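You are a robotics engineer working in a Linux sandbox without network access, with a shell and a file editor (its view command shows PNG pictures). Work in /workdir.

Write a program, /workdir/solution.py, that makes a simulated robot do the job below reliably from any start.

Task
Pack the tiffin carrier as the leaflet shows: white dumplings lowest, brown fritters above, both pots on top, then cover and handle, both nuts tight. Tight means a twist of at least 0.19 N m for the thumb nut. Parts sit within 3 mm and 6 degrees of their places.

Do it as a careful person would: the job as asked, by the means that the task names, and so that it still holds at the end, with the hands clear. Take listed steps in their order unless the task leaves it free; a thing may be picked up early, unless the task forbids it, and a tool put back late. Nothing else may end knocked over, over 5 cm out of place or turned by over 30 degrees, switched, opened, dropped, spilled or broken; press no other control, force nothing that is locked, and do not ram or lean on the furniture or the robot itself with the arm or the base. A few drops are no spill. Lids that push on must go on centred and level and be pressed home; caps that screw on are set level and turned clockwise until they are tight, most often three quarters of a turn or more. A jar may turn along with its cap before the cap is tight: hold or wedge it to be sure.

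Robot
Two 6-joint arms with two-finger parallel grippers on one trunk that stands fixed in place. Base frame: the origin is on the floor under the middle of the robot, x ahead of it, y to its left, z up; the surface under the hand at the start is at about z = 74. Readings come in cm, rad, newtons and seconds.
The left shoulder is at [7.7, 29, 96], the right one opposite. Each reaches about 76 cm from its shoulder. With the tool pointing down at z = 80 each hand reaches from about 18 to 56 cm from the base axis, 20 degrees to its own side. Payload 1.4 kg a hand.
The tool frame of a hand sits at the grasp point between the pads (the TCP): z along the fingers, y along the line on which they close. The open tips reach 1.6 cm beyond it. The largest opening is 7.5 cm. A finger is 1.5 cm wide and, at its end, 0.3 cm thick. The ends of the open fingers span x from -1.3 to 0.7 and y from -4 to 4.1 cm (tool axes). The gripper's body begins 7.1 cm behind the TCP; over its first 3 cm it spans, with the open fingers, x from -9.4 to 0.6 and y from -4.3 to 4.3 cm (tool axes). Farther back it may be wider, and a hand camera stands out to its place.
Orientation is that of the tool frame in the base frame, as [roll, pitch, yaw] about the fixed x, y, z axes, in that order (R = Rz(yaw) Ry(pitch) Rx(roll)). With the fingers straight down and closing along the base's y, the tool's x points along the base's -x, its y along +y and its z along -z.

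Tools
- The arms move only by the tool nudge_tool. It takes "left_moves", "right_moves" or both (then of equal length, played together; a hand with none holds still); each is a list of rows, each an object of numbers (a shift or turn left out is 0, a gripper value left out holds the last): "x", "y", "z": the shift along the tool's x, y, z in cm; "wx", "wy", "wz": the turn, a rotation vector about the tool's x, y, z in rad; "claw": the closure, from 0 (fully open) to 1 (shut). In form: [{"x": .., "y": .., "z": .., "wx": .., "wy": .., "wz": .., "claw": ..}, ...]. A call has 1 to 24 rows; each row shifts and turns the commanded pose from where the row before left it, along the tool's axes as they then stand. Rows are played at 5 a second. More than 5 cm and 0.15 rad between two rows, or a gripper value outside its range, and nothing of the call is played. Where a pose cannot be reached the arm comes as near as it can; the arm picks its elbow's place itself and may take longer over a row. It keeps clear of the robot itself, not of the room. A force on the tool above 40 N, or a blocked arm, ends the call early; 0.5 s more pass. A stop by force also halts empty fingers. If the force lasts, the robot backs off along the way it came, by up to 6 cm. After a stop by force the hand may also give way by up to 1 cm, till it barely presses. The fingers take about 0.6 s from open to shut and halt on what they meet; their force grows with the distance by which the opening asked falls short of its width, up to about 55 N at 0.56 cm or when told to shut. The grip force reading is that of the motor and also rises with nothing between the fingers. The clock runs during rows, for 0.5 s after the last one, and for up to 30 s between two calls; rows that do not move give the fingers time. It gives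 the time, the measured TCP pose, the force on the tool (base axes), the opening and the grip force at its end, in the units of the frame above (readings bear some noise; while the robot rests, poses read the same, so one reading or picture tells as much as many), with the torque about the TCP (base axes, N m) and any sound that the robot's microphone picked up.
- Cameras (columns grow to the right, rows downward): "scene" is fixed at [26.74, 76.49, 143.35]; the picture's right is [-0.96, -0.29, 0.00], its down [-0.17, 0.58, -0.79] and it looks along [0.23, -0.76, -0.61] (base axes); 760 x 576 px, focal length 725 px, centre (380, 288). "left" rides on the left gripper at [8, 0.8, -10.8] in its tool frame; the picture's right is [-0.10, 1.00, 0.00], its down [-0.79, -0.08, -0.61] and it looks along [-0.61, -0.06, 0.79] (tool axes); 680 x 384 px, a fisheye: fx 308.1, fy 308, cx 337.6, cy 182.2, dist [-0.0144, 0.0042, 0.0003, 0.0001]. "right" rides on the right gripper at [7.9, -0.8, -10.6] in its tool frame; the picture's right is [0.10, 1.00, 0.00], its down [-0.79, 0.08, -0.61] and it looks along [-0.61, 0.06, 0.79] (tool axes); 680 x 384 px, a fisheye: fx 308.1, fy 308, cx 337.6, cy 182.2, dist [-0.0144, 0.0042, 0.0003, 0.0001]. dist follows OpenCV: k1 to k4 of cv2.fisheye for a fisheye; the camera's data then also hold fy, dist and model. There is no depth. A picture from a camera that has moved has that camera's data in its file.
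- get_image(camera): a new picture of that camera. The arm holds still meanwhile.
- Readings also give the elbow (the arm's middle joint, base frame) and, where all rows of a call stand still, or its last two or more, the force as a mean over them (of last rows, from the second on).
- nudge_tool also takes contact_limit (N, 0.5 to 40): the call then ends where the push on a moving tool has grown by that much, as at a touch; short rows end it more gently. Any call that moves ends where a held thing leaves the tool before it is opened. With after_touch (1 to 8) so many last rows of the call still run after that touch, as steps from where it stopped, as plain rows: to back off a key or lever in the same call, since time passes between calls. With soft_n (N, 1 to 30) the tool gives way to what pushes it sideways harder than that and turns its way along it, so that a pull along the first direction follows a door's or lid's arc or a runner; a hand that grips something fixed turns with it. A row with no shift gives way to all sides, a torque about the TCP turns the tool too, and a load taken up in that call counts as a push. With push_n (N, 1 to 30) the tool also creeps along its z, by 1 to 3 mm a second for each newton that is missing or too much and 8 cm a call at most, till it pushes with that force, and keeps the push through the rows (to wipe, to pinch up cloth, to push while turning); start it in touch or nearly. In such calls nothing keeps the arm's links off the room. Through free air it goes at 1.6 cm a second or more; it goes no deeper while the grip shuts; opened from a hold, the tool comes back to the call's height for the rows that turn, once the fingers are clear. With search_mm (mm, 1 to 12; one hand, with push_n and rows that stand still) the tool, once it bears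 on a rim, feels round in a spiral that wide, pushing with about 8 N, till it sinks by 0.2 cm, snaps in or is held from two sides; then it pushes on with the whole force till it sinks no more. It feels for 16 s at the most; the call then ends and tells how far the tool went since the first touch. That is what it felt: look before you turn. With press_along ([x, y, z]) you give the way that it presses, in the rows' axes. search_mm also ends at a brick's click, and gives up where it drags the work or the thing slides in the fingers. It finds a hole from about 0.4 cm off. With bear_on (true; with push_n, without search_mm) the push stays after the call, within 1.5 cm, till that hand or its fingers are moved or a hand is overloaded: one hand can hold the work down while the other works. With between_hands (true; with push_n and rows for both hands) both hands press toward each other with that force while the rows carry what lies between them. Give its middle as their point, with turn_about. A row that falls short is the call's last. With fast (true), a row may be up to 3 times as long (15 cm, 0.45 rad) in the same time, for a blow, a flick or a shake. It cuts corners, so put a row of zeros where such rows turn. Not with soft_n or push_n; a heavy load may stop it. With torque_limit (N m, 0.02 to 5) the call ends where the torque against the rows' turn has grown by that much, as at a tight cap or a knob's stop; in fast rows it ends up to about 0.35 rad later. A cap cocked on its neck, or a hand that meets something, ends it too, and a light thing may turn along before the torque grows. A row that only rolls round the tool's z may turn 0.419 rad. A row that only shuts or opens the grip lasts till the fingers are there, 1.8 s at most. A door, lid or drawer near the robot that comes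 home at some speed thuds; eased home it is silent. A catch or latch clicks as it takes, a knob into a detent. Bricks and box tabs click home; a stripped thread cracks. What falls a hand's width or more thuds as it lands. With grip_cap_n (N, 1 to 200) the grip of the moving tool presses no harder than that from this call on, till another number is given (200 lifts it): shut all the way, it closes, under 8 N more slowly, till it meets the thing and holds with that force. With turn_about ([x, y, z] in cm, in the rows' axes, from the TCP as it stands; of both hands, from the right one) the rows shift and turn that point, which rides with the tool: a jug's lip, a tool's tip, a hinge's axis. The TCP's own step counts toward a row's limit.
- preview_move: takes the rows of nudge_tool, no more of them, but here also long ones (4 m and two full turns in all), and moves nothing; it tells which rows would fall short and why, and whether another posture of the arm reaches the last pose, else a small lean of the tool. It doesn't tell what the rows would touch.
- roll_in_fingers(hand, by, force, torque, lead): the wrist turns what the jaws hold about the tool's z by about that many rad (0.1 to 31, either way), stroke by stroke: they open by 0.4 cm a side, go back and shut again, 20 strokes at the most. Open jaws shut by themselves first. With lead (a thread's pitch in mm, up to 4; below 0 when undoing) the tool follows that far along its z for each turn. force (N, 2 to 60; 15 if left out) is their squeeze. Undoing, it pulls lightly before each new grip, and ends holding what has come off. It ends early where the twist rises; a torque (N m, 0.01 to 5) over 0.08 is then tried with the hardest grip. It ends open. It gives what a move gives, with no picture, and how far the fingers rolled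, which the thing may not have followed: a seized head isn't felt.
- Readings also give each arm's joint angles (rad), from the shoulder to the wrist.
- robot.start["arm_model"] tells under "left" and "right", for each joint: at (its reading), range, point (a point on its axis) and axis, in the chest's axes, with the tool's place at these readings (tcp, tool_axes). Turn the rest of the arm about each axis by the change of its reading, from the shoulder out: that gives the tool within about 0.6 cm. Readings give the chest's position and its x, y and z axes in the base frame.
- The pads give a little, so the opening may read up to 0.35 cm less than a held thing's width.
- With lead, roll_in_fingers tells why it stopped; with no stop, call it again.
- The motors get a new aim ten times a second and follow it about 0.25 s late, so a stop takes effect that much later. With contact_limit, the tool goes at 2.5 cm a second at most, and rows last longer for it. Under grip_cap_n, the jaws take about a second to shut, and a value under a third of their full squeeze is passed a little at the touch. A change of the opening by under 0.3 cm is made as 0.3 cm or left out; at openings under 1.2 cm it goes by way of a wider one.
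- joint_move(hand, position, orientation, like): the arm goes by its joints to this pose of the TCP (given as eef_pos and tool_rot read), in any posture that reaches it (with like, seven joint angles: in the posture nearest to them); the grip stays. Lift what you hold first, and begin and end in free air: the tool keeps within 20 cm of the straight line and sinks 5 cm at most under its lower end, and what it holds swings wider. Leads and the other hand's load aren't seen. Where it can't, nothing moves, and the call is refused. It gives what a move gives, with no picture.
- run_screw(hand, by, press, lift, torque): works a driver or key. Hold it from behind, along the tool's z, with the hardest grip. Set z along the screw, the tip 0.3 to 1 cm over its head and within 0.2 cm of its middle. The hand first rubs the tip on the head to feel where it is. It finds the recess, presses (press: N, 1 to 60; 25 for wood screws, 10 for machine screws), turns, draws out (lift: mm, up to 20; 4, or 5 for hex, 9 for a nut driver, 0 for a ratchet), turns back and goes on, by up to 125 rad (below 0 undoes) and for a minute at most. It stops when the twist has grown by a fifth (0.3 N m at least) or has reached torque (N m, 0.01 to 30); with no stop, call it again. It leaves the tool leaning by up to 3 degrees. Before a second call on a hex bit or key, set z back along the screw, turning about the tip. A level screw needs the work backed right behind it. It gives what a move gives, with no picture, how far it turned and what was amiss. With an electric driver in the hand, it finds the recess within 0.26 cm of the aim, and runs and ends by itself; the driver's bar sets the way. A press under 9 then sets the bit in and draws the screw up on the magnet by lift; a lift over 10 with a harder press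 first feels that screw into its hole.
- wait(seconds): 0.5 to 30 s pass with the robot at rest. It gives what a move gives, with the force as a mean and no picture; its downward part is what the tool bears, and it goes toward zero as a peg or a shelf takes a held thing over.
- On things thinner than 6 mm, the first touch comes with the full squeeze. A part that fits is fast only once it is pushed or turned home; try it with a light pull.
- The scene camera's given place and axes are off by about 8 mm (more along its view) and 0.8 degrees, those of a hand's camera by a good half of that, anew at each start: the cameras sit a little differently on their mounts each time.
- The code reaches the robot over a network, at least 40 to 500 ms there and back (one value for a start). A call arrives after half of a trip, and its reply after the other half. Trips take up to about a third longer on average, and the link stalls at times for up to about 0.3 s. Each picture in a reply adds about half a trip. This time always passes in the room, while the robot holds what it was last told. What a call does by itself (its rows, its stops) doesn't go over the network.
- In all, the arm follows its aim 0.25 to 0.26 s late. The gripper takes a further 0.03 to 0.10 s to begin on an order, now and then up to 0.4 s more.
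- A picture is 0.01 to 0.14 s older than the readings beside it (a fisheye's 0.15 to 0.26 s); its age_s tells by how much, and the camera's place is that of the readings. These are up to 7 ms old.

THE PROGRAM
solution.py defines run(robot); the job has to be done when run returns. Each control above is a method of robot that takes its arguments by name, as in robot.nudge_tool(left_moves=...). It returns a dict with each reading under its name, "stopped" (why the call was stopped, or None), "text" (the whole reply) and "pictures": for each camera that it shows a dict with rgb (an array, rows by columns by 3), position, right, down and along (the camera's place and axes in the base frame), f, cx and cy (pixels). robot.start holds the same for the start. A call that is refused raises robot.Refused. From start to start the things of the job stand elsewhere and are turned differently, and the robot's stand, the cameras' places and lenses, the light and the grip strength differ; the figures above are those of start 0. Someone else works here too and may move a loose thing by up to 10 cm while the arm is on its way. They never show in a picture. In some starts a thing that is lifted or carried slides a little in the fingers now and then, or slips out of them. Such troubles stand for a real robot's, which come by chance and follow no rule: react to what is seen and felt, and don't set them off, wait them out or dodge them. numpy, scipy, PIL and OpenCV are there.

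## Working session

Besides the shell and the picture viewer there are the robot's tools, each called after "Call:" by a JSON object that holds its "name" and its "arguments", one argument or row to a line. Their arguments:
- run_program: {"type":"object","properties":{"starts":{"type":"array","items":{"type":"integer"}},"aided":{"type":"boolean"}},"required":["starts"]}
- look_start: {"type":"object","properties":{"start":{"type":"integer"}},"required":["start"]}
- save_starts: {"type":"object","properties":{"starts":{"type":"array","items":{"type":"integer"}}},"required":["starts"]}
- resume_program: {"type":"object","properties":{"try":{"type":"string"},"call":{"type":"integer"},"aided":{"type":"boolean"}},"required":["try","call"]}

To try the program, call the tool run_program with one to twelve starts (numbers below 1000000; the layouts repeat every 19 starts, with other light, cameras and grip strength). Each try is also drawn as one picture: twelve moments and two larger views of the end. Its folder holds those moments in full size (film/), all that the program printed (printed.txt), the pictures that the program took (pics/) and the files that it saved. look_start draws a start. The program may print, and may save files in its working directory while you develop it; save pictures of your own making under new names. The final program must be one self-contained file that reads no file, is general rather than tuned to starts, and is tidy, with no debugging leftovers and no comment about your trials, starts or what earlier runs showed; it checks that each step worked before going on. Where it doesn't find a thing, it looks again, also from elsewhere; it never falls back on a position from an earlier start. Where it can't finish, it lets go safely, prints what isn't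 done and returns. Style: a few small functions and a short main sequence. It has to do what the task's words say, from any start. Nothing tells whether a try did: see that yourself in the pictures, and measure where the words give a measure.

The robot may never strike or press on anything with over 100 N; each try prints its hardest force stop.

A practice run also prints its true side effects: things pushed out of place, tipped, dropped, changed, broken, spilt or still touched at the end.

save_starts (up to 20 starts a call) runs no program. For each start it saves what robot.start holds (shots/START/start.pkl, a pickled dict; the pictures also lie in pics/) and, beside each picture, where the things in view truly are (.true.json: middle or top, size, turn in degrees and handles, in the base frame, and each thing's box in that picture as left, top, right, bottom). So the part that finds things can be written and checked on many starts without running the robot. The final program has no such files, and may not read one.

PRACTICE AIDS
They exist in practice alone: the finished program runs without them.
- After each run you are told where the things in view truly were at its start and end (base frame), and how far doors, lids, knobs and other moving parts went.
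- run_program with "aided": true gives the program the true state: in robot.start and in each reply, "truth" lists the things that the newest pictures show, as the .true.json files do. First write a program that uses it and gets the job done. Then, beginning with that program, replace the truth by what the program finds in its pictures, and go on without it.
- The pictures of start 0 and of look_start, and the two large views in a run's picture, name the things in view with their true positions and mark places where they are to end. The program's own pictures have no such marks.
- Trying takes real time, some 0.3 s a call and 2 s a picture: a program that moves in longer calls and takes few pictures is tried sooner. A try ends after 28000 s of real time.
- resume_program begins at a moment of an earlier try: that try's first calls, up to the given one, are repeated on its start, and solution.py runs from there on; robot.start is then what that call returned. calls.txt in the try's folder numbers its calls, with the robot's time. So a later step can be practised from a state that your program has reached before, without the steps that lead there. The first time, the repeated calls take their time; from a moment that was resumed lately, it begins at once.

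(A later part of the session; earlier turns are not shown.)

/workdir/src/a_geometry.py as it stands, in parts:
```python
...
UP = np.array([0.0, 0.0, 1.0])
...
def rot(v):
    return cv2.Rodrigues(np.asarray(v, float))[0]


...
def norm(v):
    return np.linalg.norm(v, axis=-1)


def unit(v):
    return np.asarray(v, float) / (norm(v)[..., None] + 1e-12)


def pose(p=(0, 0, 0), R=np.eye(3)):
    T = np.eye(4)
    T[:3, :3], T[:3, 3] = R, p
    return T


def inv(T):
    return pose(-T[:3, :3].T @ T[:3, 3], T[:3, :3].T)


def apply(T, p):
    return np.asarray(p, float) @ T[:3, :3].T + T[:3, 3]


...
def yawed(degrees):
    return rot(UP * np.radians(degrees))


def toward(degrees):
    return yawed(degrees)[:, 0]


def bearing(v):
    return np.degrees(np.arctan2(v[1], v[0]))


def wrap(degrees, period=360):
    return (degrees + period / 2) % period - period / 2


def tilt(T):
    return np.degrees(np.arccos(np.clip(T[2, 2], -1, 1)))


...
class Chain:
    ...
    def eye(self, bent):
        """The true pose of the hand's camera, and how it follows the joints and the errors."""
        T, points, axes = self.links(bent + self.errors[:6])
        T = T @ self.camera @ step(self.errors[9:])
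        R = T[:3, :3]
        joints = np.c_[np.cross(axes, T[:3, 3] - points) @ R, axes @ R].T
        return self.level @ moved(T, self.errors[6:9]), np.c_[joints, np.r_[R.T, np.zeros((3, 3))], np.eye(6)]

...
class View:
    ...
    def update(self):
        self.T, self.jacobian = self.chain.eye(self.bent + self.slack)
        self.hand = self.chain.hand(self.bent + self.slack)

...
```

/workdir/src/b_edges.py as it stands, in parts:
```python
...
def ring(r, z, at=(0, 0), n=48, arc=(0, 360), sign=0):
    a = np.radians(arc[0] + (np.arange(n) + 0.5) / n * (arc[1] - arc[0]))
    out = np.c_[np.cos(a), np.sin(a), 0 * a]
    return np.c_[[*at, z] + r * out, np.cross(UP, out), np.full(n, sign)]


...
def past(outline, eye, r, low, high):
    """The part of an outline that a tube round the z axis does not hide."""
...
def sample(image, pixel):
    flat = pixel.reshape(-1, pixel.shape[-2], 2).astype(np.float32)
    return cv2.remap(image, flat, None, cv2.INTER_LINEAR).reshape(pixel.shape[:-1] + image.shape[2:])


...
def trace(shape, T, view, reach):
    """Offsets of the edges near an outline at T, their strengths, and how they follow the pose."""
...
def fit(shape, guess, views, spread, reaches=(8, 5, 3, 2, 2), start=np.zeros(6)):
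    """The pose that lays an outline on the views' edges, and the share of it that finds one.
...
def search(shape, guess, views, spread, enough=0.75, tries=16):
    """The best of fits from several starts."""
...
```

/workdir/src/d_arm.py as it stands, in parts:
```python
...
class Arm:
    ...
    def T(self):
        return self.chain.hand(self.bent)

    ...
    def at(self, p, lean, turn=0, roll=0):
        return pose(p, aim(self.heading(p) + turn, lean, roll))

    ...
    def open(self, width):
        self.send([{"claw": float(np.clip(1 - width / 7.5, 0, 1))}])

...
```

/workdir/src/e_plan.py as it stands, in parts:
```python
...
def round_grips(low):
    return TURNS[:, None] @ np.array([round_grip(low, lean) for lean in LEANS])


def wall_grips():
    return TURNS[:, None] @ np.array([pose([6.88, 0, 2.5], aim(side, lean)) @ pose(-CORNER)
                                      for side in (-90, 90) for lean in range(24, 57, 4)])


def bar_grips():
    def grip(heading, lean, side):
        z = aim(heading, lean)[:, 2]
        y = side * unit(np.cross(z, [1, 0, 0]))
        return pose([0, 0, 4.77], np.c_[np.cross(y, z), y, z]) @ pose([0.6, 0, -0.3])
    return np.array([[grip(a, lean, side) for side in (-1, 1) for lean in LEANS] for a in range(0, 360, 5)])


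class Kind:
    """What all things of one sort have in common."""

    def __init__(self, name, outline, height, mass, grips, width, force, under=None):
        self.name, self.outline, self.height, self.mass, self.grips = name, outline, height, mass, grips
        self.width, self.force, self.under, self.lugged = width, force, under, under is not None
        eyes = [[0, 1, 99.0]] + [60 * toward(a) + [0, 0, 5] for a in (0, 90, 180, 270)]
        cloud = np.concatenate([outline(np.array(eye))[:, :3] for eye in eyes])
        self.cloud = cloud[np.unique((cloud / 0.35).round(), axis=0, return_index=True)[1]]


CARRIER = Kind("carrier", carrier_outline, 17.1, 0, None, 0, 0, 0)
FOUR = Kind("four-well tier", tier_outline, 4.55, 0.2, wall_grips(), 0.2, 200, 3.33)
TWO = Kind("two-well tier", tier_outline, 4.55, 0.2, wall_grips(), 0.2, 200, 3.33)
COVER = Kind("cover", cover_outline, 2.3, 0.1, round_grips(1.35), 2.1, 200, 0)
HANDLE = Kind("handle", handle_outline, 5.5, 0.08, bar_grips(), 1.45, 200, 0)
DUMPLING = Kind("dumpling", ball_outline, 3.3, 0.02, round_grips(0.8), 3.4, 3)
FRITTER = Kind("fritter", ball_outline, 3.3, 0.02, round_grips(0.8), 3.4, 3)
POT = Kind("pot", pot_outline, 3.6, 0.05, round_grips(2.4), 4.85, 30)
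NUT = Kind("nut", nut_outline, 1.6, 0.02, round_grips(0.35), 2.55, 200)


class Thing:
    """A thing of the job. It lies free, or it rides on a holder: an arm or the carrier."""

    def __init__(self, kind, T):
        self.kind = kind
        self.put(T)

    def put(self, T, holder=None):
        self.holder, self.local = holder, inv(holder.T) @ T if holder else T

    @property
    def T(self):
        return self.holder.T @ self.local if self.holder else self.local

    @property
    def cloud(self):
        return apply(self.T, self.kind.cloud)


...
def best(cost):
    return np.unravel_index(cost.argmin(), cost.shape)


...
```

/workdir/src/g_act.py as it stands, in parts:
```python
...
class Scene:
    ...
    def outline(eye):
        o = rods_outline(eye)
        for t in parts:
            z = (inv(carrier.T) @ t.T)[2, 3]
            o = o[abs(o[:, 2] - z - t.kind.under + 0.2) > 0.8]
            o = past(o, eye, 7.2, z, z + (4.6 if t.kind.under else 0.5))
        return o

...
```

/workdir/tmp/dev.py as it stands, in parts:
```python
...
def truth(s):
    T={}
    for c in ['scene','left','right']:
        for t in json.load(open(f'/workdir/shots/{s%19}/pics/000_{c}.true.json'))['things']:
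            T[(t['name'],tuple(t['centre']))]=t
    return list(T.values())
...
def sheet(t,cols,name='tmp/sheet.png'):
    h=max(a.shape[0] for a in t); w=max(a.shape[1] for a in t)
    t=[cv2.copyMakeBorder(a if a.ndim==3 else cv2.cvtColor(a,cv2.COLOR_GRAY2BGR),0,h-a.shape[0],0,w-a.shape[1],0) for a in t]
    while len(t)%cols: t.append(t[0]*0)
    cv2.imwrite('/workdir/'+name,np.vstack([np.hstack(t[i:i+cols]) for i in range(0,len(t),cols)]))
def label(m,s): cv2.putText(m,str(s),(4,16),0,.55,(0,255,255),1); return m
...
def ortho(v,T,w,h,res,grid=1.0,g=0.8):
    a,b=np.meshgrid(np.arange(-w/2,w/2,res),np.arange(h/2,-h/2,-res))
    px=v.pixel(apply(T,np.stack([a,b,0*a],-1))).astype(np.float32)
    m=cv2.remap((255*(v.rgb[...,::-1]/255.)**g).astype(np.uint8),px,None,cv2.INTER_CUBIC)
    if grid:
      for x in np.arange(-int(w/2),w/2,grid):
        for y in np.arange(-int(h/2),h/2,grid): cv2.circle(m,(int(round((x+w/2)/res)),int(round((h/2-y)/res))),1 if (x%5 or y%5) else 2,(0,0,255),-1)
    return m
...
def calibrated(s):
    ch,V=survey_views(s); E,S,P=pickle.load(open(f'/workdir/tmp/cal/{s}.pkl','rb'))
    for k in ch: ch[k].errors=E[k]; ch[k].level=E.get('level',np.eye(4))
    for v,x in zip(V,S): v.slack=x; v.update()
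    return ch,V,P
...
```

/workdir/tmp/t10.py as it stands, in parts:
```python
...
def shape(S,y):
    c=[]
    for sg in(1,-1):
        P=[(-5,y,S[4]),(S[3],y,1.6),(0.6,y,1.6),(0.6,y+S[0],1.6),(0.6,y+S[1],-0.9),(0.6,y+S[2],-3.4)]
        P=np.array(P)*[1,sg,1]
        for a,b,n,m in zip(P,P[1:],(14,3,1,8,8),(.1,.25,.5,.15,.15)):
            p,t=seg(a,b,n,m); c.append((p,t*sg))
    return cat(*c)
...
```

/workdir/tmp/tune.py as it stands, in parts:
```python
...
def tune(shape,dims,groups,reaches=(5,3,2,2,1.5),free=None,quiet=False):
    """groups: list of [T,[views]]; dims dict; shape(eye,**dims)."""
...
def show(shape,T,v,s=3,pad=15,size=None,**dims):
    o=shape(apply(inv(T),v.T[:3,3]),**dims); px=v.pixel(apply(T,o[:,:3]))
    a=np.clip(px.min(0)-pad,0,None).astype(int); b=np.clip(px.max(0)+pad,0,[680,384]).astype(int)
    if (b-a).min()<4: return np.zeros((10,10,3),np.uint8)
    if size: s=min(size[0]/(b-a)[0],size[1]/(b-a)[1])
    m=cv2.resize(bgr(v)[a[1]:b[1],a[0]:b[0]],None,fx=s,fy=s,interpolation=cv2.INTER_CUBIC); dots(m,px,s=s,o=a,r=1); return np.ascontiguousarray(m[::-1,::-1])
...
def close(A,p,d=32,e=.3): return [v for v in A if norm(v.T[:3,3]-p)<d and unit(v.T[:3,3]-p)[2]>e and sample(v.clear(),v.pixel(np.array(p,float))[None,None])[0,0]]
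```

```bash
cd /workdir; cat > src/f_find.py <<'EOF'


# ---------------------------------------------------------------- finding the things

TABLE, BOARD = 74.0, 75.2
CELL = 0.25
GRID = np.dstack(np.meshgrid(np.arange(16, 86, CELL), np.arange(-72, 52, CELL), indexing="ij")).astype(np.float32)


def from_above(views, z, feature):
    """A feature of the pictures, mapped onto a level. Near and steep views count most."""
    points = np.dstack([GRID, np.full(GRID.shape[:2], z, np.float32)])
    total, weights = 0, 1e-3
    for view in views:
        pixel, sight = view.pixel(points).astype(np.float32), (view.T[:3, 3] - points).astype(np.float32)
        weight = cv2.remap(view.mask, pixel, None, cv2.INTER_NEAREST) * (30 * sight[..., 2] / (sight ** 2).sum(-1)) ** 4
        logs = np.log(cv2.remap(view.rgb, pixel, None, cv2.INTER_LINEAR) / view.chain.white + 0.03)
        total, weights = total + weight[..., None] * feature(logs), weights + weight
    return total / weights[..., None]


def grain(logs):
    """How clear an edge is at each place, as a vector at twice the angle of its normal."""
    dx, dy = (cv2.Sobel(logs, -1, *order) for order in ((0, 1), (1, 0)))
    xx, yy, xy = (cv2.GaussianBlur(p.sum(-1), (0, 0), 0.8) for p in (dx * dx, dy * dy, dx * dy))
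    return np.dstack([xx - yy, 2 * xy]) / (xx + yy + 0.3)[..., None]


def by_edges(views, kind, z, yaws):
    """How well the level edges at a height of a thing match at each place, and at which yaw."""
    o = kind.outline(np.array([0, 1, 99.0]))
    o = o[(abs(o[:, 2] - z) < 0.3) & (abs(o[:, 5]) < 0.1) & (norm(o[:, :2]) > 3)]
    field, scores = from_above(views, z + (TABLE if kind is CARRIER else BOARD), grain), []
    for yaw in yaws:
        cells = tuple((o[:, :3] @ yawed(yaw)[:2].T / CELL + 40.5).astype(int).T)
        angle, kernel = 2 * np.radians(bearing(o[:, 3:6].T) + yaw + 90), np.zeros((81, 81, 2), np.float32)
        np.add.at(kernel, cells, np.c_[np.cos(angle), np.sin(angle)] / len(o))
        scores.append(sum(cv2.filter2D(field[..., k], -1, cv2.GaussianBlur(kernel[..., k], (0, 0), 1)) for k in (0, 1)))
    return np.max(scores, 0), np.array(yaws)[np.argmax(scores, 0)]


def by_colour(views, z, r, colour, spread):
    """How much each place looks like a spot of a colour: log of red over green, and of green over blue."""
    def likeness(logs):
        return np.exp(-0.5 * (((-np.diff(logs) - colour) / spread) ** 2).sum(-1, keepdims=True))
    away = norm(np.dstack(np.mgrid[-16:17, -16:17])) * CELL / r
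    spot, rim = away < 0.9, (away > 1.2) & (away < 1.6)
    return cv2.filter2D(from_above(views, BOARD + z, likeness), -1, spot / spot.sum() - rim / rim.sum())


def peaks(score, apart, count):
    score, found = score.copy(), []
    for _ in range(count):
        found.append(best(score))
        score[norm(GRID - GRID[found[-1]]) < apart] = -9
    return found
EOF
cat > tmp/t40.py <<'EOF'
exec(open('tmp/dev.py').read())
def white(ch,V,P):
    for side in ch:
        paper=[]
        for v in V:
            if v.side!=side: continue
            px=v.pixel(P+[0,.6,0]); ok=sample(v.mask,px[None])[0]>0
            if ok.sum()>100:
                c_=sample(v.rgb,px[None])[0][ok].astype(float); paper.append(np.median(c_[c_.sum(1)>np.percentile(c_.sum(1),70)],0))
        ch[side].white=np.median(paper,0).astype(np.float32)
if __name__=='__main__' and len(sys.argv)>1:
 for s in eval(sys.argv[1]):
    ch,V,P=calibrated(s); white(ch,V,P); TR=truth(s)
    if s in (6,8):
        for c in ch.values(): c.level=np.eye(4)
        for v in V: v.update()
    V=[v for v in V if v.T[2,2]<-.45]; t0=time.time(); out=[]
    for name,kind,z,yaws,n,ap in (('tiff',CARRIER,.6,[90],1,6),('four two-',FOUR,4.5,[0],3,6),('carrier c',COVER,.5,[0],1,6),('carry',HANDLE,.45,range(0,180,6),1,4)):
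        sc,yw=by_edges(V,kind,z,yaws); tr=np.array([t['centre'][:2] for t in TR if any(t['name'].startswith(k) for k in (name.split() if 'four' in name else [name]))])
        out.append(name+' '+' '.join(f"{sc[k]:.2f}{'*' if norm(tr-GRID[k]).min()<4 else ''}" for k in peaks(sc,ap,n+2)))
    for name,z,r,col,sp,n in (('rice',1.3,1.75,(.03,.08),(.06,.06),4),('unni',1.3,1.75,(.46,.53),(.1,.15),4),('chut',3.2,2.4,(.85,.02),(.3,.15),2),('nut',1,1.2,(.15,.7),(.1,.3),2)):
        sc=by_colour(V,z,r,col,sp); tr=np.array([t['centre'][:2] for t in TR if t['name'].startswith(name)]+[[0,0]])
        out.append(name+' '+' '.join(f"{sc[k]:.2f}{'*' if norm(tr-GRID[k]).min()<4 else ''}"+(str(GRID[k].round().astype(int)) if name=='nut' else '') for k in peaks(sc,2.5,n+2)))
    print(s,len(V),f'{time.time()-t0:.1f}s',' | '.join(out))
EOF
(python3 tmp/t40.py "SURV[:6]" > tmp/o1.txt &  python3 tmp/t40.py "SURV[6:]" > tmp/o2.txt; wait); cat tmp/o1.txt tmp/o2.txt
```

```text
0 14 2.0s tiff -0.17 -0.05 0.03 | four two- -0.26 -0.13 -0.04 -0.04 -0.01 | carrier c -0.19 -0.01 0.01 | carry -0.04 0.08 0.08 | rice -0.44 0.09 -0.03 0.03 -0.03 -0.00 | unni -0.28* 0.20* -0.11 -0.00 0.00 0.00 | chut -0.19 -0.10 -0.10 0.00 | nut -0.15[44  8] 0.06[42  8] 0.01[40  6] -0.02[38  6]
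2 12 1.8s tiff -0.19 0.04 -0.11 | four two- -0.30 0.02 0.08 -0.05 -0.06 | carrier c -0.20 -0.03 -0.08 | carry -0.04 0.10 0.10 | rice -0.38 0.22 -0.00 0.10 0.03 -0.10 | unni -0.29* -0.22* -0.06* -0.00 0.00 -0.00 | chut -0.18 -0.01* -0.04* -0.11 | nut -0.16[32  2] 0.02[29  1] -0.02[27  0] 0.00[25 -1]
3 13 2.0s tiff -0.20 0.08 0.11 | four two- -0.29 0.09 0.05 0.02 -0.03 | carrier c -0.19 0.09 0.10 | carry -0.07 0.08 0.11 | rice -0.32 0.17 -0.11 -0.04 0.07 -0.07 | unni -0.16* -0.07* 0.00 -0.00 -0.00 -0.00 | chut -0.27 -0.27* -0.13 -0.01 | nut -0.15[74 52] 0.01[72 51] 0.01[70 50] -0.01[67 49]
5 13 2.0s tiff -0.17 0.07 -0.00 | four two- -0.23 0.00 0.01 -0.02 -0.00 | carrier c -0.17 -0.07 -0.06 | carry -0.04 0.09 0.08 | rice -0.45 -0.21 0.08 0.15 -0.18 0.00 | unni -0.28* -0.14 -0.00 -0.00 0.00 -0.00 | chut -0.17* 0.27* 0.19* -0.11 | nut -0.16[ 35 -19] 0.02[ 33 -20] -0.00[ 31 -21] 0.00[ 28 -22]
6 14 2.1s tiff -0.16 0.05 0.02 | four two- -0.25 -0.08 -0.04 0.02 0.00 | carrier c -0.17 -0.05 -0.06 | carry -0.07 0.06 0.05 | rice -0.43 0.07 -0.03 -0.01 -0.07 -0.01 | unni -0.27 -0.14 -0.00 -0.00 -0.00 0.00 | chut -0.19* 0.05* 0.69* 0.22 | nut -0.16[ 42 -18] 0.02[ 40 -18] -0.01[ 37 -20] -0.00[ 35 -20]
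8 15 2.3s tiff -0.17 0.10 0.04 | four two- -0.36 -0.05 -0.15 0.01 0.02 | carrier c -0.21 -0.07 -0.05 | carry -0.06 0.05 0.09 | rice -0.42 0.01 0.04 -0.03 0.00 -0.00 | unni -0.27 0.21 -0.13 -0.00 -0.00 -0.00 | chut -0.18 -0.13 -0.04 0.01 | nut -0.16[44 -6] 0.03[42 -7] -0.01[39 -8] -0.01[37 -9]
11 13 1.9s tiff -0.16 0.03 0.20 | four two- -0.29 0.00 -0.00 0.06 0.03 | carrier c -0.18 0.11 0.09 | carry -0.06 0.06 0.09 | rice -0.41 0.06 -0.02 -0.04 -0.01 -0.09 | unni -0.28* -0.10* -0.14 0.00 -0.00 0.01 | chut -0.16 -0.08 -0.00 -0.00 | nut -0.20[ 42 -17] 0.04[ 40 -18] -0.00[ 38 -19] -0.00[ 36 -20]
12 13 1.9s tiff -0.19 -0.12 0.01 | four two- -0.25 -0.05 0.04 0.05 0.02 | carrier c -0.17 -0.03 0.01 | carry -0.08 0.08 0.06 | rice -0.43 0.04 -0.00 0.02 -0.04 0.02 | unni -0.28* -0.06 -0.00 -0.00 0.01 -0.00 | chut -0.30* -0.16* -0.07 -0.00 | nut -0.15[ 43 -18] 0.03[ 41 -19] -0.00[ 39 -20] -0.00[ 36 -21]
13 12 1.8s tiff -0.20 -0.06 0.29 | four two- -0.25 0.05 0.37* -0.00 -0.13 | carrier c -0.18 0.02 0.14 | carry -0.05 0.02 0.07 | rice -0.35 0.27 0.14 -0.08 0.01 -0.03 | unni -0.26* -0.11* -0.00 0.00 -0.00 -0.00 | chut -0.15 -0.01 -0.00 0.00 | nut -0.16[33 -1] 0.03[30 -2] -0.02[28 -3] -0.02[26 -4]
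14 13 2.0s tiff -0.22 -0.04 0.17 | four two- -0.29 0.15 -0.08 -0.02 0.06 | carrier c -0.25 0.15 -0.01 | carry -0.05 0.04 0.11 | rice -0.35* -0.13* -0.00 -0.04 -0.00 -0.04 | unni -0.29* -0.15* -0.00 0.00 -0.00 0.00 | chut -0.16 -0.04 -0.00 -0.00 | nut -0.15[28 14] -0.01[26 14] 0.01[23 12] 0.00[21 12]
16 13 2.1s tiff -0.20 0.09 0.31 | four two- -0.27 -0.08 -0.03 -0.11 -0.00 | carrier c -0.20 0.02 -0.05 | carry -0.07 0.04 0.11 | rice -0.43 0.10 0.11 -0.03 -0.10 -0.05 | unni -0.28* 0.13* -0.13* 0.00 -0.00 -0.00 | chut -0.17 -0.03 -0.00 0.00 | nut -0.14[36  2] 0.02[34  1] 0.00[32  0] -0.02[29 -1]
18 13 2.0s tiff -0.19 0.04 0.17 | four two- -0.26 -0.00 0.05 -0.07 -0.05 | carrier c -0.18 -0.09 0.00 | carry -0.06 0.10 0.10 | rice -0.40 -0.17 -0.10 -0.04 -0.09 -0.02 | unni -0.24* -0.11* -0.00 0.00 0.01 -0.00 | chut -0.29* -0.13 -0.15 -0.00 | nut -0.15[55 10] 0.00[52  9] 0.02[50  8] 0.01[48  7]
```

```bash
cd /workdir; sed -i 's/found.append(best(score))/found.append(best(-score))/' src/f_find.py
(python3 tmp/t40.py "SURV[:6]" > tmp/o1.txt &  python3 tmp/t40.py "SURV[6:]" > tmp/o2.txt; wait); cat tmp/o1.txt tmp/o2.txt | sed 's/0\././g'
```

```text
0 14 2.1s tiff .50 .49 .45* | four two- .82* .68* .47 .41* .27 | carrier c .34* .27 .24 | carry .42* .22 .21 | rice .89* .88* .88* .88* .57 .41 | unni .83* .83* .82* .82* .25 .10 | chut .87* .69* .19* .16 | nut .45[42  9] .38[46 10] .14[ 80 -30] .13[ 25 -47]
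2 12 1.9s tiff .70* .47 .42 | four two- .84* .70* .67* .42 .33 | carrier c .30* .30 .29 | carry .37* .21 .20 | rice .91* .91* .90* .84* .43 .43 | unni .86* .85* .84* .84* .07 .07 | chut .89* .84* .18* .16 | nut .58[40 20] .34[32 20] .18[ 71 -24] .15[ 70 -16]
3 13 2.0s tiff .75 .71* .43 | four two- .85* .77* .72* .54 .30 | carrier c .36 .35* .27 | carry .40* .25 .22 | rice .90* .90* .89* .77* .66 .39 | unni .77* .76* .73* .69* .22 .17 | chut .78* .78* .15* .14* | nut .42[26  6] .27[32  7] .22[ 68 -41] .17[ 67 -33]
5 13 2.0s tiff .67* .38 .37 | four two- .81* .71* .66* .46 .39 | carrier c .32* .30 .28 | carry .40* .27 .20 | rice .92* .88* .88* .80* .55 .46 | unni .83* .82* .81* .81* .14 .11 | chut .76* .49* .15* .12* | nut .63[58 12] .51[36  8] .14[80 -7] .13[24 37]
6 14 2.1s tiff .50* .49 .40 | four two- .80* .73* .69* .52 .31 | carrier c .40* .30 .29 | carry .40* .23 .22 | rice .88* .87* .82* .77* .70 .41 | unni .85* .84* .83* .74* .25 .13 | chut .85* .84* .17 .17* | nut .44[42  8] .44[50 18] .14[ 78 -32] .11[ 24 -48]
8 15 2.2s tiff .64 .53* .39 | four two- .81* .63* .54 .41* .31 | carrier c .35* .32 .29 | carry .37* .25 .20 | rice .89* .84* .84* .84* .56 .42 | unni .81* .79* .79* .73* .34 .31 | chut .82* .73* .16* .15 | nut .38[44  6] .37[42 11] .13[ 82 -36] .12[26 36]
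11 13 2.0s tiff .58* .45 .43 | four two- .76* .70* .44 .40* .31 | carrier c .36 .31* .28 | carry .45* .22 .22 | rice .89* .89* .89* .88* .53 .41 | unni .81* .81* .80* .78* .28 .18 | chut .83* .80* .20* .17* | nut .63[70 10] .53[39  5] .16[ 85 -13] .15[ 79 -29]
12 13 2.0s tiff .56* .41 .34 | four two- .80* .73* .67* .50 .30 | carrier c .36* .27 .27 | carry .46* .29 .21 | rice .91* .89* .87* .84* .73 .53 | unni .85* .84* .84* .83* .30 .17 | chut .89* .78* .18* .15* | nut .48[48  6] .48[39 11] .14[ 80 -30] .13[ 86 -14]
13 12 1.9s tiff .71* .45 .42 | four two- .80* .73* .66* .38 .28 | carrier c .69* .29 .28 | carry .40* .26 .19 | rice .85* .73* .64* .61* .37 .35 | unni .82* .80* .79* .78* .09 .08 | chut .80* .61* .16* .13* | nut .45[53 11] .32[30 12] .15[76 -3] .15[ 73 -28]
14 13 2.0s tiff .60* .50 .49 | four two- .85* .80* .47 .45* .32 | carrier c .31* .29 .28 | carry .41* .24 .22 | rice .90* .87* .83* .83* .43 .39 | unni .87* .85* .84* .82* .10 .04 | chut .84* .72* .17* .14* | nut .64[30 15] .27[46 16] .13[ 75 -28] .13[76 -5]
16 13 2.0s tiff .72 .56* .52 | four two- .80* .77* .62* .48 .25 | carrier c .35 .33* .29 | carry .38* .25 .20 | rice .88* .88* .86* .86* .43 .42 | unni .80* .80* .79* .79* .19 .11 | chut .85* .82* .17* .16* | nut .39[32 11] .20[ 81 -10] .18[ 74 -27] .16[84 -8]
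18 13 2.0s tiff .52 .46* .43 | four two- .85* .74* .71* .50 .29 | carrier c .34* .29 .29 | carry .43* .26 .19 | rice .86* .85* .84* .80* .46 .44 | unni .75* .75* .75* .73* .18 .16 | chut .83* .82* .15* .14* | nut .57[57 10] .38[30 12] .15[ 70 -20] .13[ 70 -12]
```

```bash
cd /workdir; cat > tmp/t41.py <<'EOF'
exec(open('tmp/tune.py').read())
def four(eye,r=2.0,z=1.1,a=2.47): return past(np.concatenate([ring(r,z,(x*a,y*a),16) for x in(-1,1) for y in(-1,1)]),eye,6.9,0,4.55)
def two(eye,r=2.6,z=1.3,a=3.35): return past(np.concatenate([ring(r,z,(x*a,0),24) for x in(-1,1)]),eye,6.9,0,4.55)
G={'four':[],'two-':[]}; t=[]
for s in (2,3,5,13):
    ch,V,P=calibrated(s)
    for tr in truth(s):
        k=tr['name'][:4]
        if k not in G: continue
        T0=pose(tr['centre'],yawed(tr['yaw']))@pose([0,0,-2.3]); vs=close(V,tr['centre'],42,.6)
        T,sh=search(tier_outline,T0,vs,[1,1,.2,1,1,3]); print(s,k,len(vs),round(sh,2)); 
        if s<4: t.append(show(four if k=='four' else two,T,min(vs,key=lambda v:norm(v.T[:3,3]-T[:3,3])),size=(400,400)))
        G[k].append((T,vs))
for k,f,rs in (('four',four,np.arange(1.6,2.5,.1)),('two-',two,np.arange(2.3,3.2,.1))):
    for z in np.arange(.6,2.01,.2):
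        print(k,round(z,1),np.array([np.mean([np.mean((abs(o)<.7)*np.minimum(w,10)) for T,vs in G[k] for v in vs for o,w,J in [trace(lambda e:f(e,r,z),T,v,2)] if len(o)]) for r in rs]).round(1))
sheet(t,3)
EOF
python3 tmp/t41.py
```

```text
2 four 1 0.76
2 four 1 0.67
2 two- 2 0.87
3 four 2 0.79
3 four 1 0.93
3 two- 1 0.79
5 four 1 0.92
5 four 1 0.84
5 two- 1 0.82
13 four 1 0.88
13 four 1 0.8
13 two- 1 0.79
four 0.6 [0.6 2.6 5.2 5.7 3.8 1.5 3.2 6.9 4.7]
four 0.8 [2.5 3.3 2.9 2.2 3.6 4.7 4.4 4.5 3.7]
four 1.0 [2.  2.1 2.  1.6 2.7 5.9 5.9 3.  2.3]
four 1.2 [1.6 1.8 1.9 2.3 3.2 4.3 4.2 3.7 2.7]
four 1.4 [1.6 1.7 2.5 2.9 3.  2.9 3.  2.7 2.8]
four 1.6 [1.6 2.4 2.7 2.7 2.5 2.5 2.4 2.  2.3]
four 1.8 [2.2 2.3 2.2 2.3 2.  2.  1.9 1.8 2.3]
four 2.0 [2.2 2.  1.8 1.9 1.7 1.8 1.8 1.8 1.8]
two- 0.6 [2.7 3.  3.6 3.2 1.6 2.9 4.5 2.9 0.8 0.8]
two- 0.8 [2.  1.5 1.8 4.2 4.  2.3 2.6 3.5 2.3 0.9]
two- 1.0 [1.6 1.8 1.5 2.5 4.5 4.  1.7 1.8 2.3 1.9]
two- 1.2 [1.5 1.5 2.3 2.3 2.5 4.1 3.  1.3 1.4 2. ]
two- 1.4 [1.4 1.8 2.  2.3 2.1 1.8 2.3 2.6 1.7 1.1]
two- 1.6 [1.5 1.8 1.7 1.7 1.7 1.3 1.3 2.  2.3 1.8]
two- 1.8 [1.7 1.5 1.6 1.5 1.2 1.3 1.3 1.4 1.7 1.8]
two- 2.0 [1.2 1.4 1.5 1.  1.  1.2 1.2 1.1 1.3 1.3]
```

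```bash
cd /workdir; cat > tmp/t42.py <<'EOF'
exec(open('tmp/tune.py').read())
t=[]
for s,p in ((6,(42,8)),(11,(39,5)),(12,(48,6)),(13,(53,11)),(13,(30,12)),(16,(32,11)),(18,(30,12))):
    ch,V,P=calibrated(s); p=np.array([*p,75.6])
    if s in (6,8):
        for c in ch.values(): c.level=np.eye(4)
        for v in V: v.update()
    vs=sorted(close(V,p,60,.2),key=lambda v:norm(v.T[:3,3]-p))[:7]
    for v in vs:
        d=unit(p-v.T[:3,3]); x=unit(np.cross(d,UP)); T=pose(p,np.c_[x,np.cross(-d,x),-d])
        t.append(label(ortho(v,T,8,8,.04,0),f'{s} h{bearing(d):.0f} e{np.degrees(np.arcsin(-d[2])):.0f}'))
    t+=[t[-1]*0]*(7-len(vs))
sheet(t,7)
EOF
python3 tmp/t42.py
```

```text
(no output)
```

View /workdir/tmp/sheet.png

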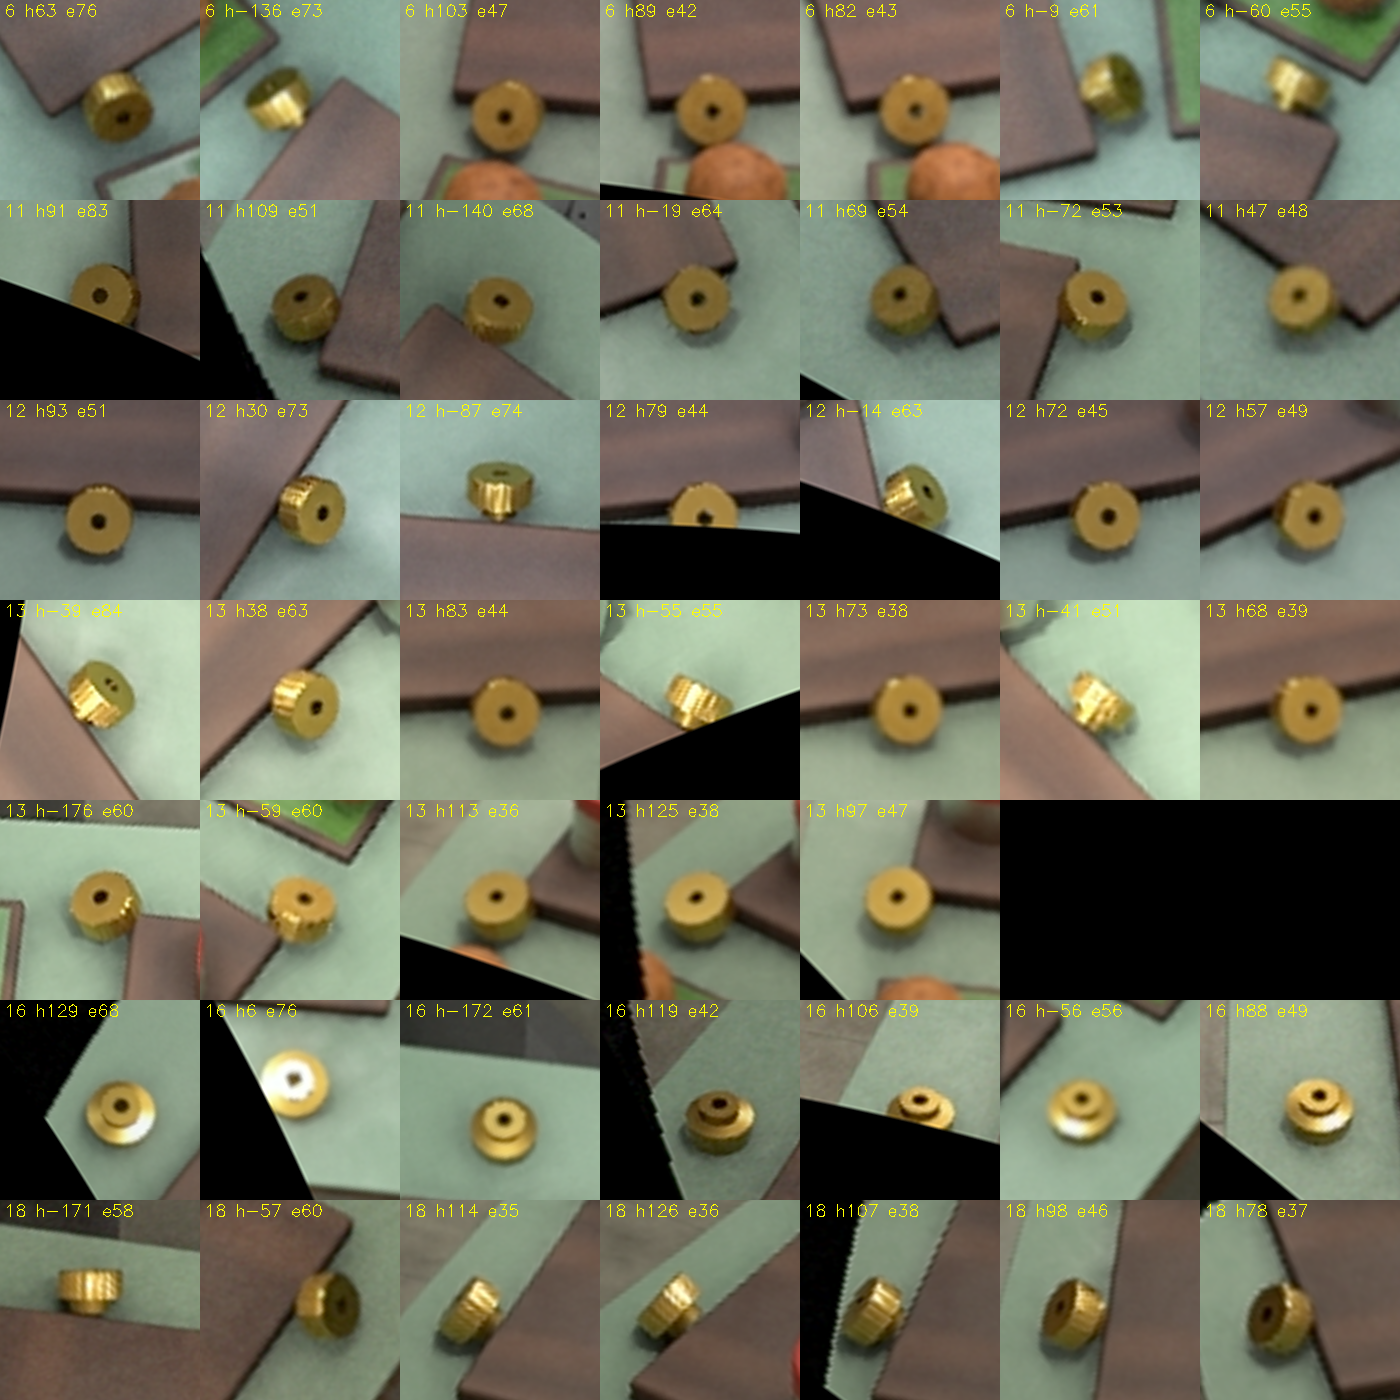

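```bash
cd /workdir; python3 - <<'EOF'
import re
p='src/e_plan.py'; s=open(p).read()
a=s.index('class Kind:'); b=s.index('class Thing:')
s=s[:a]+'''class Kind:
    """What all things of one sort have in common."""

    def __init__(self, name, count, outline, size, leans=(), mass=0, grips=None, width=0, force=200, under=None, spot=None):
        self.name, self.count, self.outline = name, count, outline
        self.radius, self.height = size
        self.leans = leans          # how far it may be found tilted
        self.mass, self.grips, self.width, self.force = mass, grips, width, force
        self.under, self.lugged = under, under is not None      # the height of its lugs' underside
        self.spot = spot            # seen from above: height, and bounds of log(red/green) and log(green/blue)
        eyes = [[0, 1, 99.0]] + [60 * toward(a) + [0, 0, 5] for a in (0, 90, 180, 270)]
        cloud = np.concatenate([outline(np.array(eye))[:, :3] for eye in eyes])
        self.cloud = cloud[np.unique((cloud / 0.35).round(), axis=0, return_index=True)[1]]


CARRIER = Kind("carrier", 1, carrier_outline, (7, 0.6), under=0)
FOUR = Kind("four-well tier", 2, tier_outline, (7, 4.55), (10,), 0.2, wall_grips(), 0.2, under=3.33)
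TWO = Kind("two-well tier", 1, tier_outline, (7, 4.55), (10,), 0.2, wall_grips(), 0.2, under=3.33)
COVER = Kind("cover", 1, cover_outline, (7, 0.6), (10,), 0.1, round_grips(1.35), 2.1, under=0)
HANDLE = Kind("handle", 1, handle_outline, (3, 5.5), (), 0.08, bar_grips(), 1.45, under=0)
DUMPLING = Kind("dumpling", 4, ball_outline, (1.75, 3.3), (), 0.02, round_grips(0.8), 3.4, 3,
                spot=(1.3, (-0.02, 0.03), (0.08, 0.14)))
FRITTER = Kind("fritter", 4, ball_outline, (1.75, 3.3), (), 0.02, round_grips(0.8), 3.4, 3,
               spot=(1.3, (0.36, 0.38), (0.6, 0.75)))
POT = Kind("pot", 2, pot_outline, (2.4, 3.6), (28, 90), 0.05, round_grips(2.4), 4.85, 30,
           spot=(3.2, (0.5, -0.15), (1.5, 0.2)))
NUT = Kind("nut", 2, nut_outline, (1.3, 1.6), (45, 90, 180), 0.02, round_grips(0.35), 2.55,
           spot=(0.7, (-0.02, 0.22), (0.28, 1.5)))


'''+s[b:]
open(p,'w').write(s)
p='src/f_find.py'; s=open(p).read()
a=s.index('def by_edges(')
s=s[:a]+'''def by_edges(views, kind, level):
    """How well a thing's level edges match at each place, and at which yaw."""
    z = 0.45 if kind is HANDLE else kind.height
    o = kind.outline(np.array([0, 1, 99.0]))
    o = o[(abs(o[:, 2] - z) < 0.3) & (abs(o[:, 5]) < 0.1) & (norm(o[:, :2]) > 3)]
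    field, scores = from_above(views, level + z, grain), []
    yaws = np.arange(0, 180, 6 if kind is HANDLE else 30)
    for yaw in yaws:
        cells = tuple((o[:, :3] @ yawed(yaw)[:2].T / CELL + 40.5).astype(int).T)
        angle, kernel = 2 * np.radians(bearing(o[:, 3:6].T) + yaw + 90), np.zeros((81, 81, 2), np.float32)
        np.add.at(kernel, cells, np.c_[np.cos(angle), np.sin(angle)] / len(o))
        scores.append(sum(cv2.filter2D(field[..., k], -1, cv2.GaussianBlur(kernel[..., k], (0, 0), 1)) for k in (0, 1)))
    return np.max(scores, 0), yaws[np.argmax(scores, 0)]


def coloured(views, z, low, high):
    """How much of each place has a colour within bounds of log(red/green) and log(green/blue)."""
    def likeness(logs):
        colour = -np.diff(logs)
        return np.clip(0.5 + np.minimum(colour - low, high - colour).min(-1, keepdims=True) / 0.06, 0, 1)
    return from_above(views, z, likeness)[..., 0]


def by_colour(views, kind, level):
    """How much each place looks like a spot of a thing's colour and size."""
    z, low, high = kind.spot
    away = norm(np.dstack(np.mgrid[-16:17, -16:17])) * CELL / kind.radius
    spot, rim = away < 0.9, (away > 1.2) & (away < 1.6)
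    score = cv2.filter2D(coloured(views, level + z, low, high), -1, spot / spot.sum() - rim / rim.sum())
    return score, 0 * score


def floor_map(views):
    """The height of the table, its two boards and the tray at each place."""
    floor = np.full(GRID.shape[:2], TABLE, np.float32)
    for count, top, low, high in ((2, BOARD, (0.1, -0.03), (0.34, 0.2)), (1, TRAY, (-0.5, 0.28), (-0.12, 0.9))):
        mask = cv2.morphologyEx(np.uint8(coloured(views, top, low, high) > 0.6), cv2.MORPH_OPEN, np.ones((7, 7)))
        patches = cv2.findContours(mask, cv2.RETR_EXTERNAL, cv2.CHAIN_APPROX_SIMPLE)[0]
        for patch in sorted(patches, key=cv2.contourArea)[-count:]:
            corners = cv2.boxPoints(cv2.minAreaRect(patch)).round().astype(np.int32)
            cv2.fillConvexPoly(floor, corners, top)
            cv2.polylines(floor, [corners], True, BOARD, 1 if top == BOARD else 4)
    return floor


def nearest(views, point, count=5):
    """The views that show a point best."""
    def worth(view):
        sight = view.T[:3, 3] - point
        around = view.pixel(point + ring(1.5, 0, n=8)[:, :3])
        return sample(view.mask, around[None]).mean() * np.sqrt(max(unit(sight)[2], 0)) / norm(sight)
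    views = sorted(views, key=worth, reverse=True)[:count]
    return [view for view in views if worth(view) >= 0.55 * worth(views[0])]


def support(shape, T, views):
    """How clear the edges along an outline are."""
    offset, strength, _ = map(np.concatenate, zip(*(trace(shape, T, view, 2) for view in views)))
    return ((abs(offset) < 1) * np.minimum(strength / 8, 1)).sum() / max(len(offset), 20)


def size_up(kind, guess, views):
    """The pose of a thing that lies near a guess in any attitude, and the share of its outline that fits."""
    middle = pose(kind.height / 2 * UP)
    centre = (guess @ middle)[:3, 3]
    views, stiff = nearest(views, centre), kind.outline is ball_outline
    spread = [0.7, 0.7, 0.7] + [0.1 if stiff else 3 if kind.lugged else 12] * 2 + [5 if kind.lugged else 0.1]
    T, share = search(kind.outline, guess, views, spread, tries=5)
    for lean in kind.leans:
        for heading in range(0, 360, 45 if lean < 180 else 120) if share < 0.8 or kind is NUT else ():
            start = pose(centre, rot(np.radians(lean) * toward(heading)) @ guess[:3, :3]) @ inv(middle)
            T, share = max((T, share), search(kind.outline, start, views, spread, tries=2), key=lambda f: f[1])
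    if kind.radius == 7:
        def ends(eye):
            o = kind.outline(eye)
            return o[norm(o[:, :2]) > 7.3]
        T = max((T @ pose(R=yawed(a)) for a in range(0, 180, 3)), key=lambda T: support(ends, T, views))
    return fit(kind.outline, T, views, spread, (4, 3, 2, 2))


def wells_outline(kind, eye):
    return past(np.concatenate([ring(2.15 if kind is FOUR else 2.75, 1, well[:2], 20) for well in WELLS[kind]]),
                eye, 6.9, 0, 4.55)


def sightings(views, kind, count, level=BOARD):
    """Things that the views show at the likeliest places for a kind, each with its merit."""
    steep = [view for view in views if view.T[2, 2] < -0.45]
    score, yaw = (by_colour if kind.spot else by_edges)(steep, kind, level)
    for _ in range(count):
        cell = best(-score)
        if score[cell] < 0.2:
            break
        T, share = size_up(kind, pose([*GRID[cell], level], yawed(yaw[cell])), views)
        print('   seen',kind.name,GRID[cell],round(score[cell],2),T[:3,3],round(tilt(T)),round(share,2))  #D
        if share > 0.45:
            kinds = [kind] if kind not in WELLS else WELLS
            sort = max(kinds, key=lambda k: k not in WELLS or support(lambda eye: wells_outline(k, eye), T,
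                                                                       nearest(views, T[:3, 3])))
            yield share + score[cell] * (1 if kind.spot else 0.5), Thing(sort, T)
        score[norm(GRID - GRID[cell]) < 1.4 * kind.radius] = 0
'''
s=s.replace('TABLE, BOARD = 74.0, 75.2','TABLE, TRAY, BOARD = 74.0, 74.8, 75.2')
s=s.replace('CELL = 0.25','''WELLS = {FOUR: np.array([(x, y, 0.55) for x in (-2.47, 2.47) for y in (-2.47, 2.47)]),
         TWO: np.array([(-3.35, 0, 0.55), (3.35, 0, 0.55)])}
CELL = 0.25''',1)
open(p,'w').write(s)
EOF
cat > tmp/t43.py <<'EOF'
exec(open('tmp/t40.py').read().split("if __name__")[0])
import builtins
for s in eval(sys.argv[1]):
    ch,V,P=calibrated(s); white(ch,V,P); TR=truth(s); P=apply(inv(ch['left'].level),P)
    for c in ch.values(): c.level=np.eye(4)
    for v in V: v.update()
    t0=time.time(); print('==',s)
    m,C=max(sightings(V,CARRIER,4,TABLE),key=lambda f:f[0]); T=C.T
    lev=pose(np.r_[T[:2,3],74],yawed(bearing(T[:3,0])))@inv(T)
    for c in ch.values(): c.level=lev
    for v in V: v.update()
    pickle.dump(({k:c.errors for k,c in ch.items()}|{'level':lev},[v.slack for v in V],apply(lev,P)),open(f'tmp/cal/{s}.pkl','wb'))
    tr=[t for t in TR if t['name'].startswith('tiff')][0]; print(T[:3,3]-tr['centre']+[0,0,8.55],round(tilt(T),2),round(wrap(bearing(T[:3,0])-tr['yaw'],180),1),f'{time.time()-t0:.1f}s')
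EOF
(python3 tmp/t43.py "SURV[:6]" > tmp/o1.txt &  python3 tmp/t43.py "SURV[6:]" > tmp/o2.txt; wait); cat tmp/o1.txt tmp/o2.txt | sed 's/seen carrier//' | tr -d '\n' | sed 's/==/\n/g; s/  */ /g'
```

```text
 0 [ 41.75 -45.75] 0.48 [ 40.77 -45.29 75.09] 6 0.38 [44.75 24.75] 0.46 [44.4 24.69 74.86] 2 0.31 [ 63.5 -10.25] 0.44 [ 63.45 -10.17 74.3 ] 1 0.95 [68.25 28.25] 0.36 [68.09 28.35 74.32] 4 0.25[-1.85 0.03 0.35] 0.84 -0.1 2.0s
 2 [51.5 4. ] 0.57 [51.89 3.94 73.07] 1 0.92 [ 32.75 -41. ] 0.51 [ 32.87 -40.72 74.45] 2 0.45 [35.5 36.25] 0.48 [35.7 36.04 73.87] 8 0.25 [56. 38.25] 0.4 [57.19 38.29 72.58] 4 0.35[ 0.39 0.24 -0.88] 1.18 0.1 1.2s
 3 [ 31.5 -50.5] 0.78 [ 31.41 -50.41 74.48] 1 0.43 [ 51.25 -13.25] 0.64 [ 51.52 -13.18 73.4 ] 1 0.93 [30. 29.5] 0.5 [28.5 28.39 72.52] 5 0.34 [53.5 23.75] 0.49 [52.78 23.66 74.6 ] 3 0.32[ 0.42 0.72 -0.55] 0.69 0.5 1.5s
 5 [ 55.75 -10.5 ] 0.63 [ 56.02 -10.73 73.5 ] 1 0.89 [ 37.5 -44.75] 0.56 [ 37.24 -44.56 74.74] 1 0.44 [35.25 32.25] 0.44 [34.8 32.44 73.8 ] 3 0.33 [62.5 33.25] 0.41 [63.25 33.47 73.26] 2 0.33[-0.98 -0.03 -0.45] 1.02 0.1 1.4s
 6 [62.5 -6.75] 0.5 [62.53 -6.83 74.1 ] 1 0.91 [66.5 31.25] 0.49 [67.14 31.72 73.51] 10 0.28 [ 42.5 -52.25] 0.43 [ 41.5 -51.34 75.5 ] 5 0.36 [39.75 33.25] 0.4 [39.69 33.34 74.77] 3 0.28[-2.47 0.07 0.15] 0.7 -0.3 1.8s
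 8 [ 48.25 -53. ] 0.64 [ 47.7 -52.48 75.21] 1 0.48 [ 63.75 -11. ] 0.53 [ 63.85 -10.85 74.17] 1 0.96 [43.25 30.25] 0.42 [42.73 30.13 74.95] 2 0.31 [ 69. -55.75] 0.31 [ 67.97 -55.22 74.93] 2 0.23[-2.75 -0.05 0.22] 0.94 0.2 1.9s
 11 [ 63.75 -15. ] 0.56 [ 64.17 -15.06 73.55] 1 0.93 [ 43. -58.] 0.46 [ 42.63 -57.65 74.53] 0 0.41 [67.75 30. ] 0.45 [67.93 30.06 74.19] 1 0.31 [45. 30.] 0.43 [45.29 29.75 74.05] 2 0.33[-1.13 0.34 -0.4 ] 0.8 -0.3 1.6s
 12 [ 43. -52.75] 0.61 [ 43.08 -52.81 74.3 ] 1 0.35 [ 63.75 -11.75] 0.5 [ 64.3 -11.79 73.25] 1 0.96 [44.5 28. ] 0.4 [44.59 28.14 73.79] 2 0.25 [ 70. -51.] 0.36 [ 70.8 -51.45 73.33] 1 0.24[-0.7 1.21 -0.7 ] 0.74 0.1 1.5s
 13 [ 34.25 -37.75] 0.76 [ 34.13 -37.59 74.71] 1 0.49 [54.75 -7.25] 0.69 [54.89 -7.25 73.65] 1 0.94 [38.25 31.75] 0.45 [38.14 31.48 74.05] 3 0.27 [58.75 31.5 ] 0.42 [58.26 31.53 74.43] 2 0.37[ 0.39 0.45 -0.3 ] 0.85 -0.0 1.4s
 14 [ 53.5 -11.75] 0.6 [ 53.39 -11.77 74.09] 1 0.92 [ 32.25 -52.25] 0.52 [ 32.33 -51.68 75.18] 1 0.46 [36. 27.5] 0.49 [35.81 27.68 74.56] 2 0.31 [51.75 31.25] 0.49 [51.79 31.01 74.72] 2 0.28[0.19 0.33 0.14] 0.59 0.5 1.5s
 16 [ 41. -46.75] 0.73 [ 40.96 -46.73 73.99] 2 0.4 [42.5 26.25] 0.52 [43.02 26.23 73.18] 4 0.28 [56. -7.75] 0.44 [56.56 -7.83 72.82] 1 0.95 [62. 23.] 0.43 [62.33 22.91 73.33] 3 0.25[-0.84 0.37 -1.13] 1.18 -0.3 1.8s
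 18 [36.75 29. ] 0.52 [36.51 29.39 73.64] 6 0.27 [ 32.25 -53.25] 0.5 [ 32.42 -52.12 75.34] 0 0.48 [55.25 -7.5 ] 0.46 [55.22 -7.5 74.13] 1 0.93 [57.5 34.25] 0.43 [57.8 33.93 74.32] 3 0.26[0.82 0.1 0.18] 0.7 -0.0 1.4s
```

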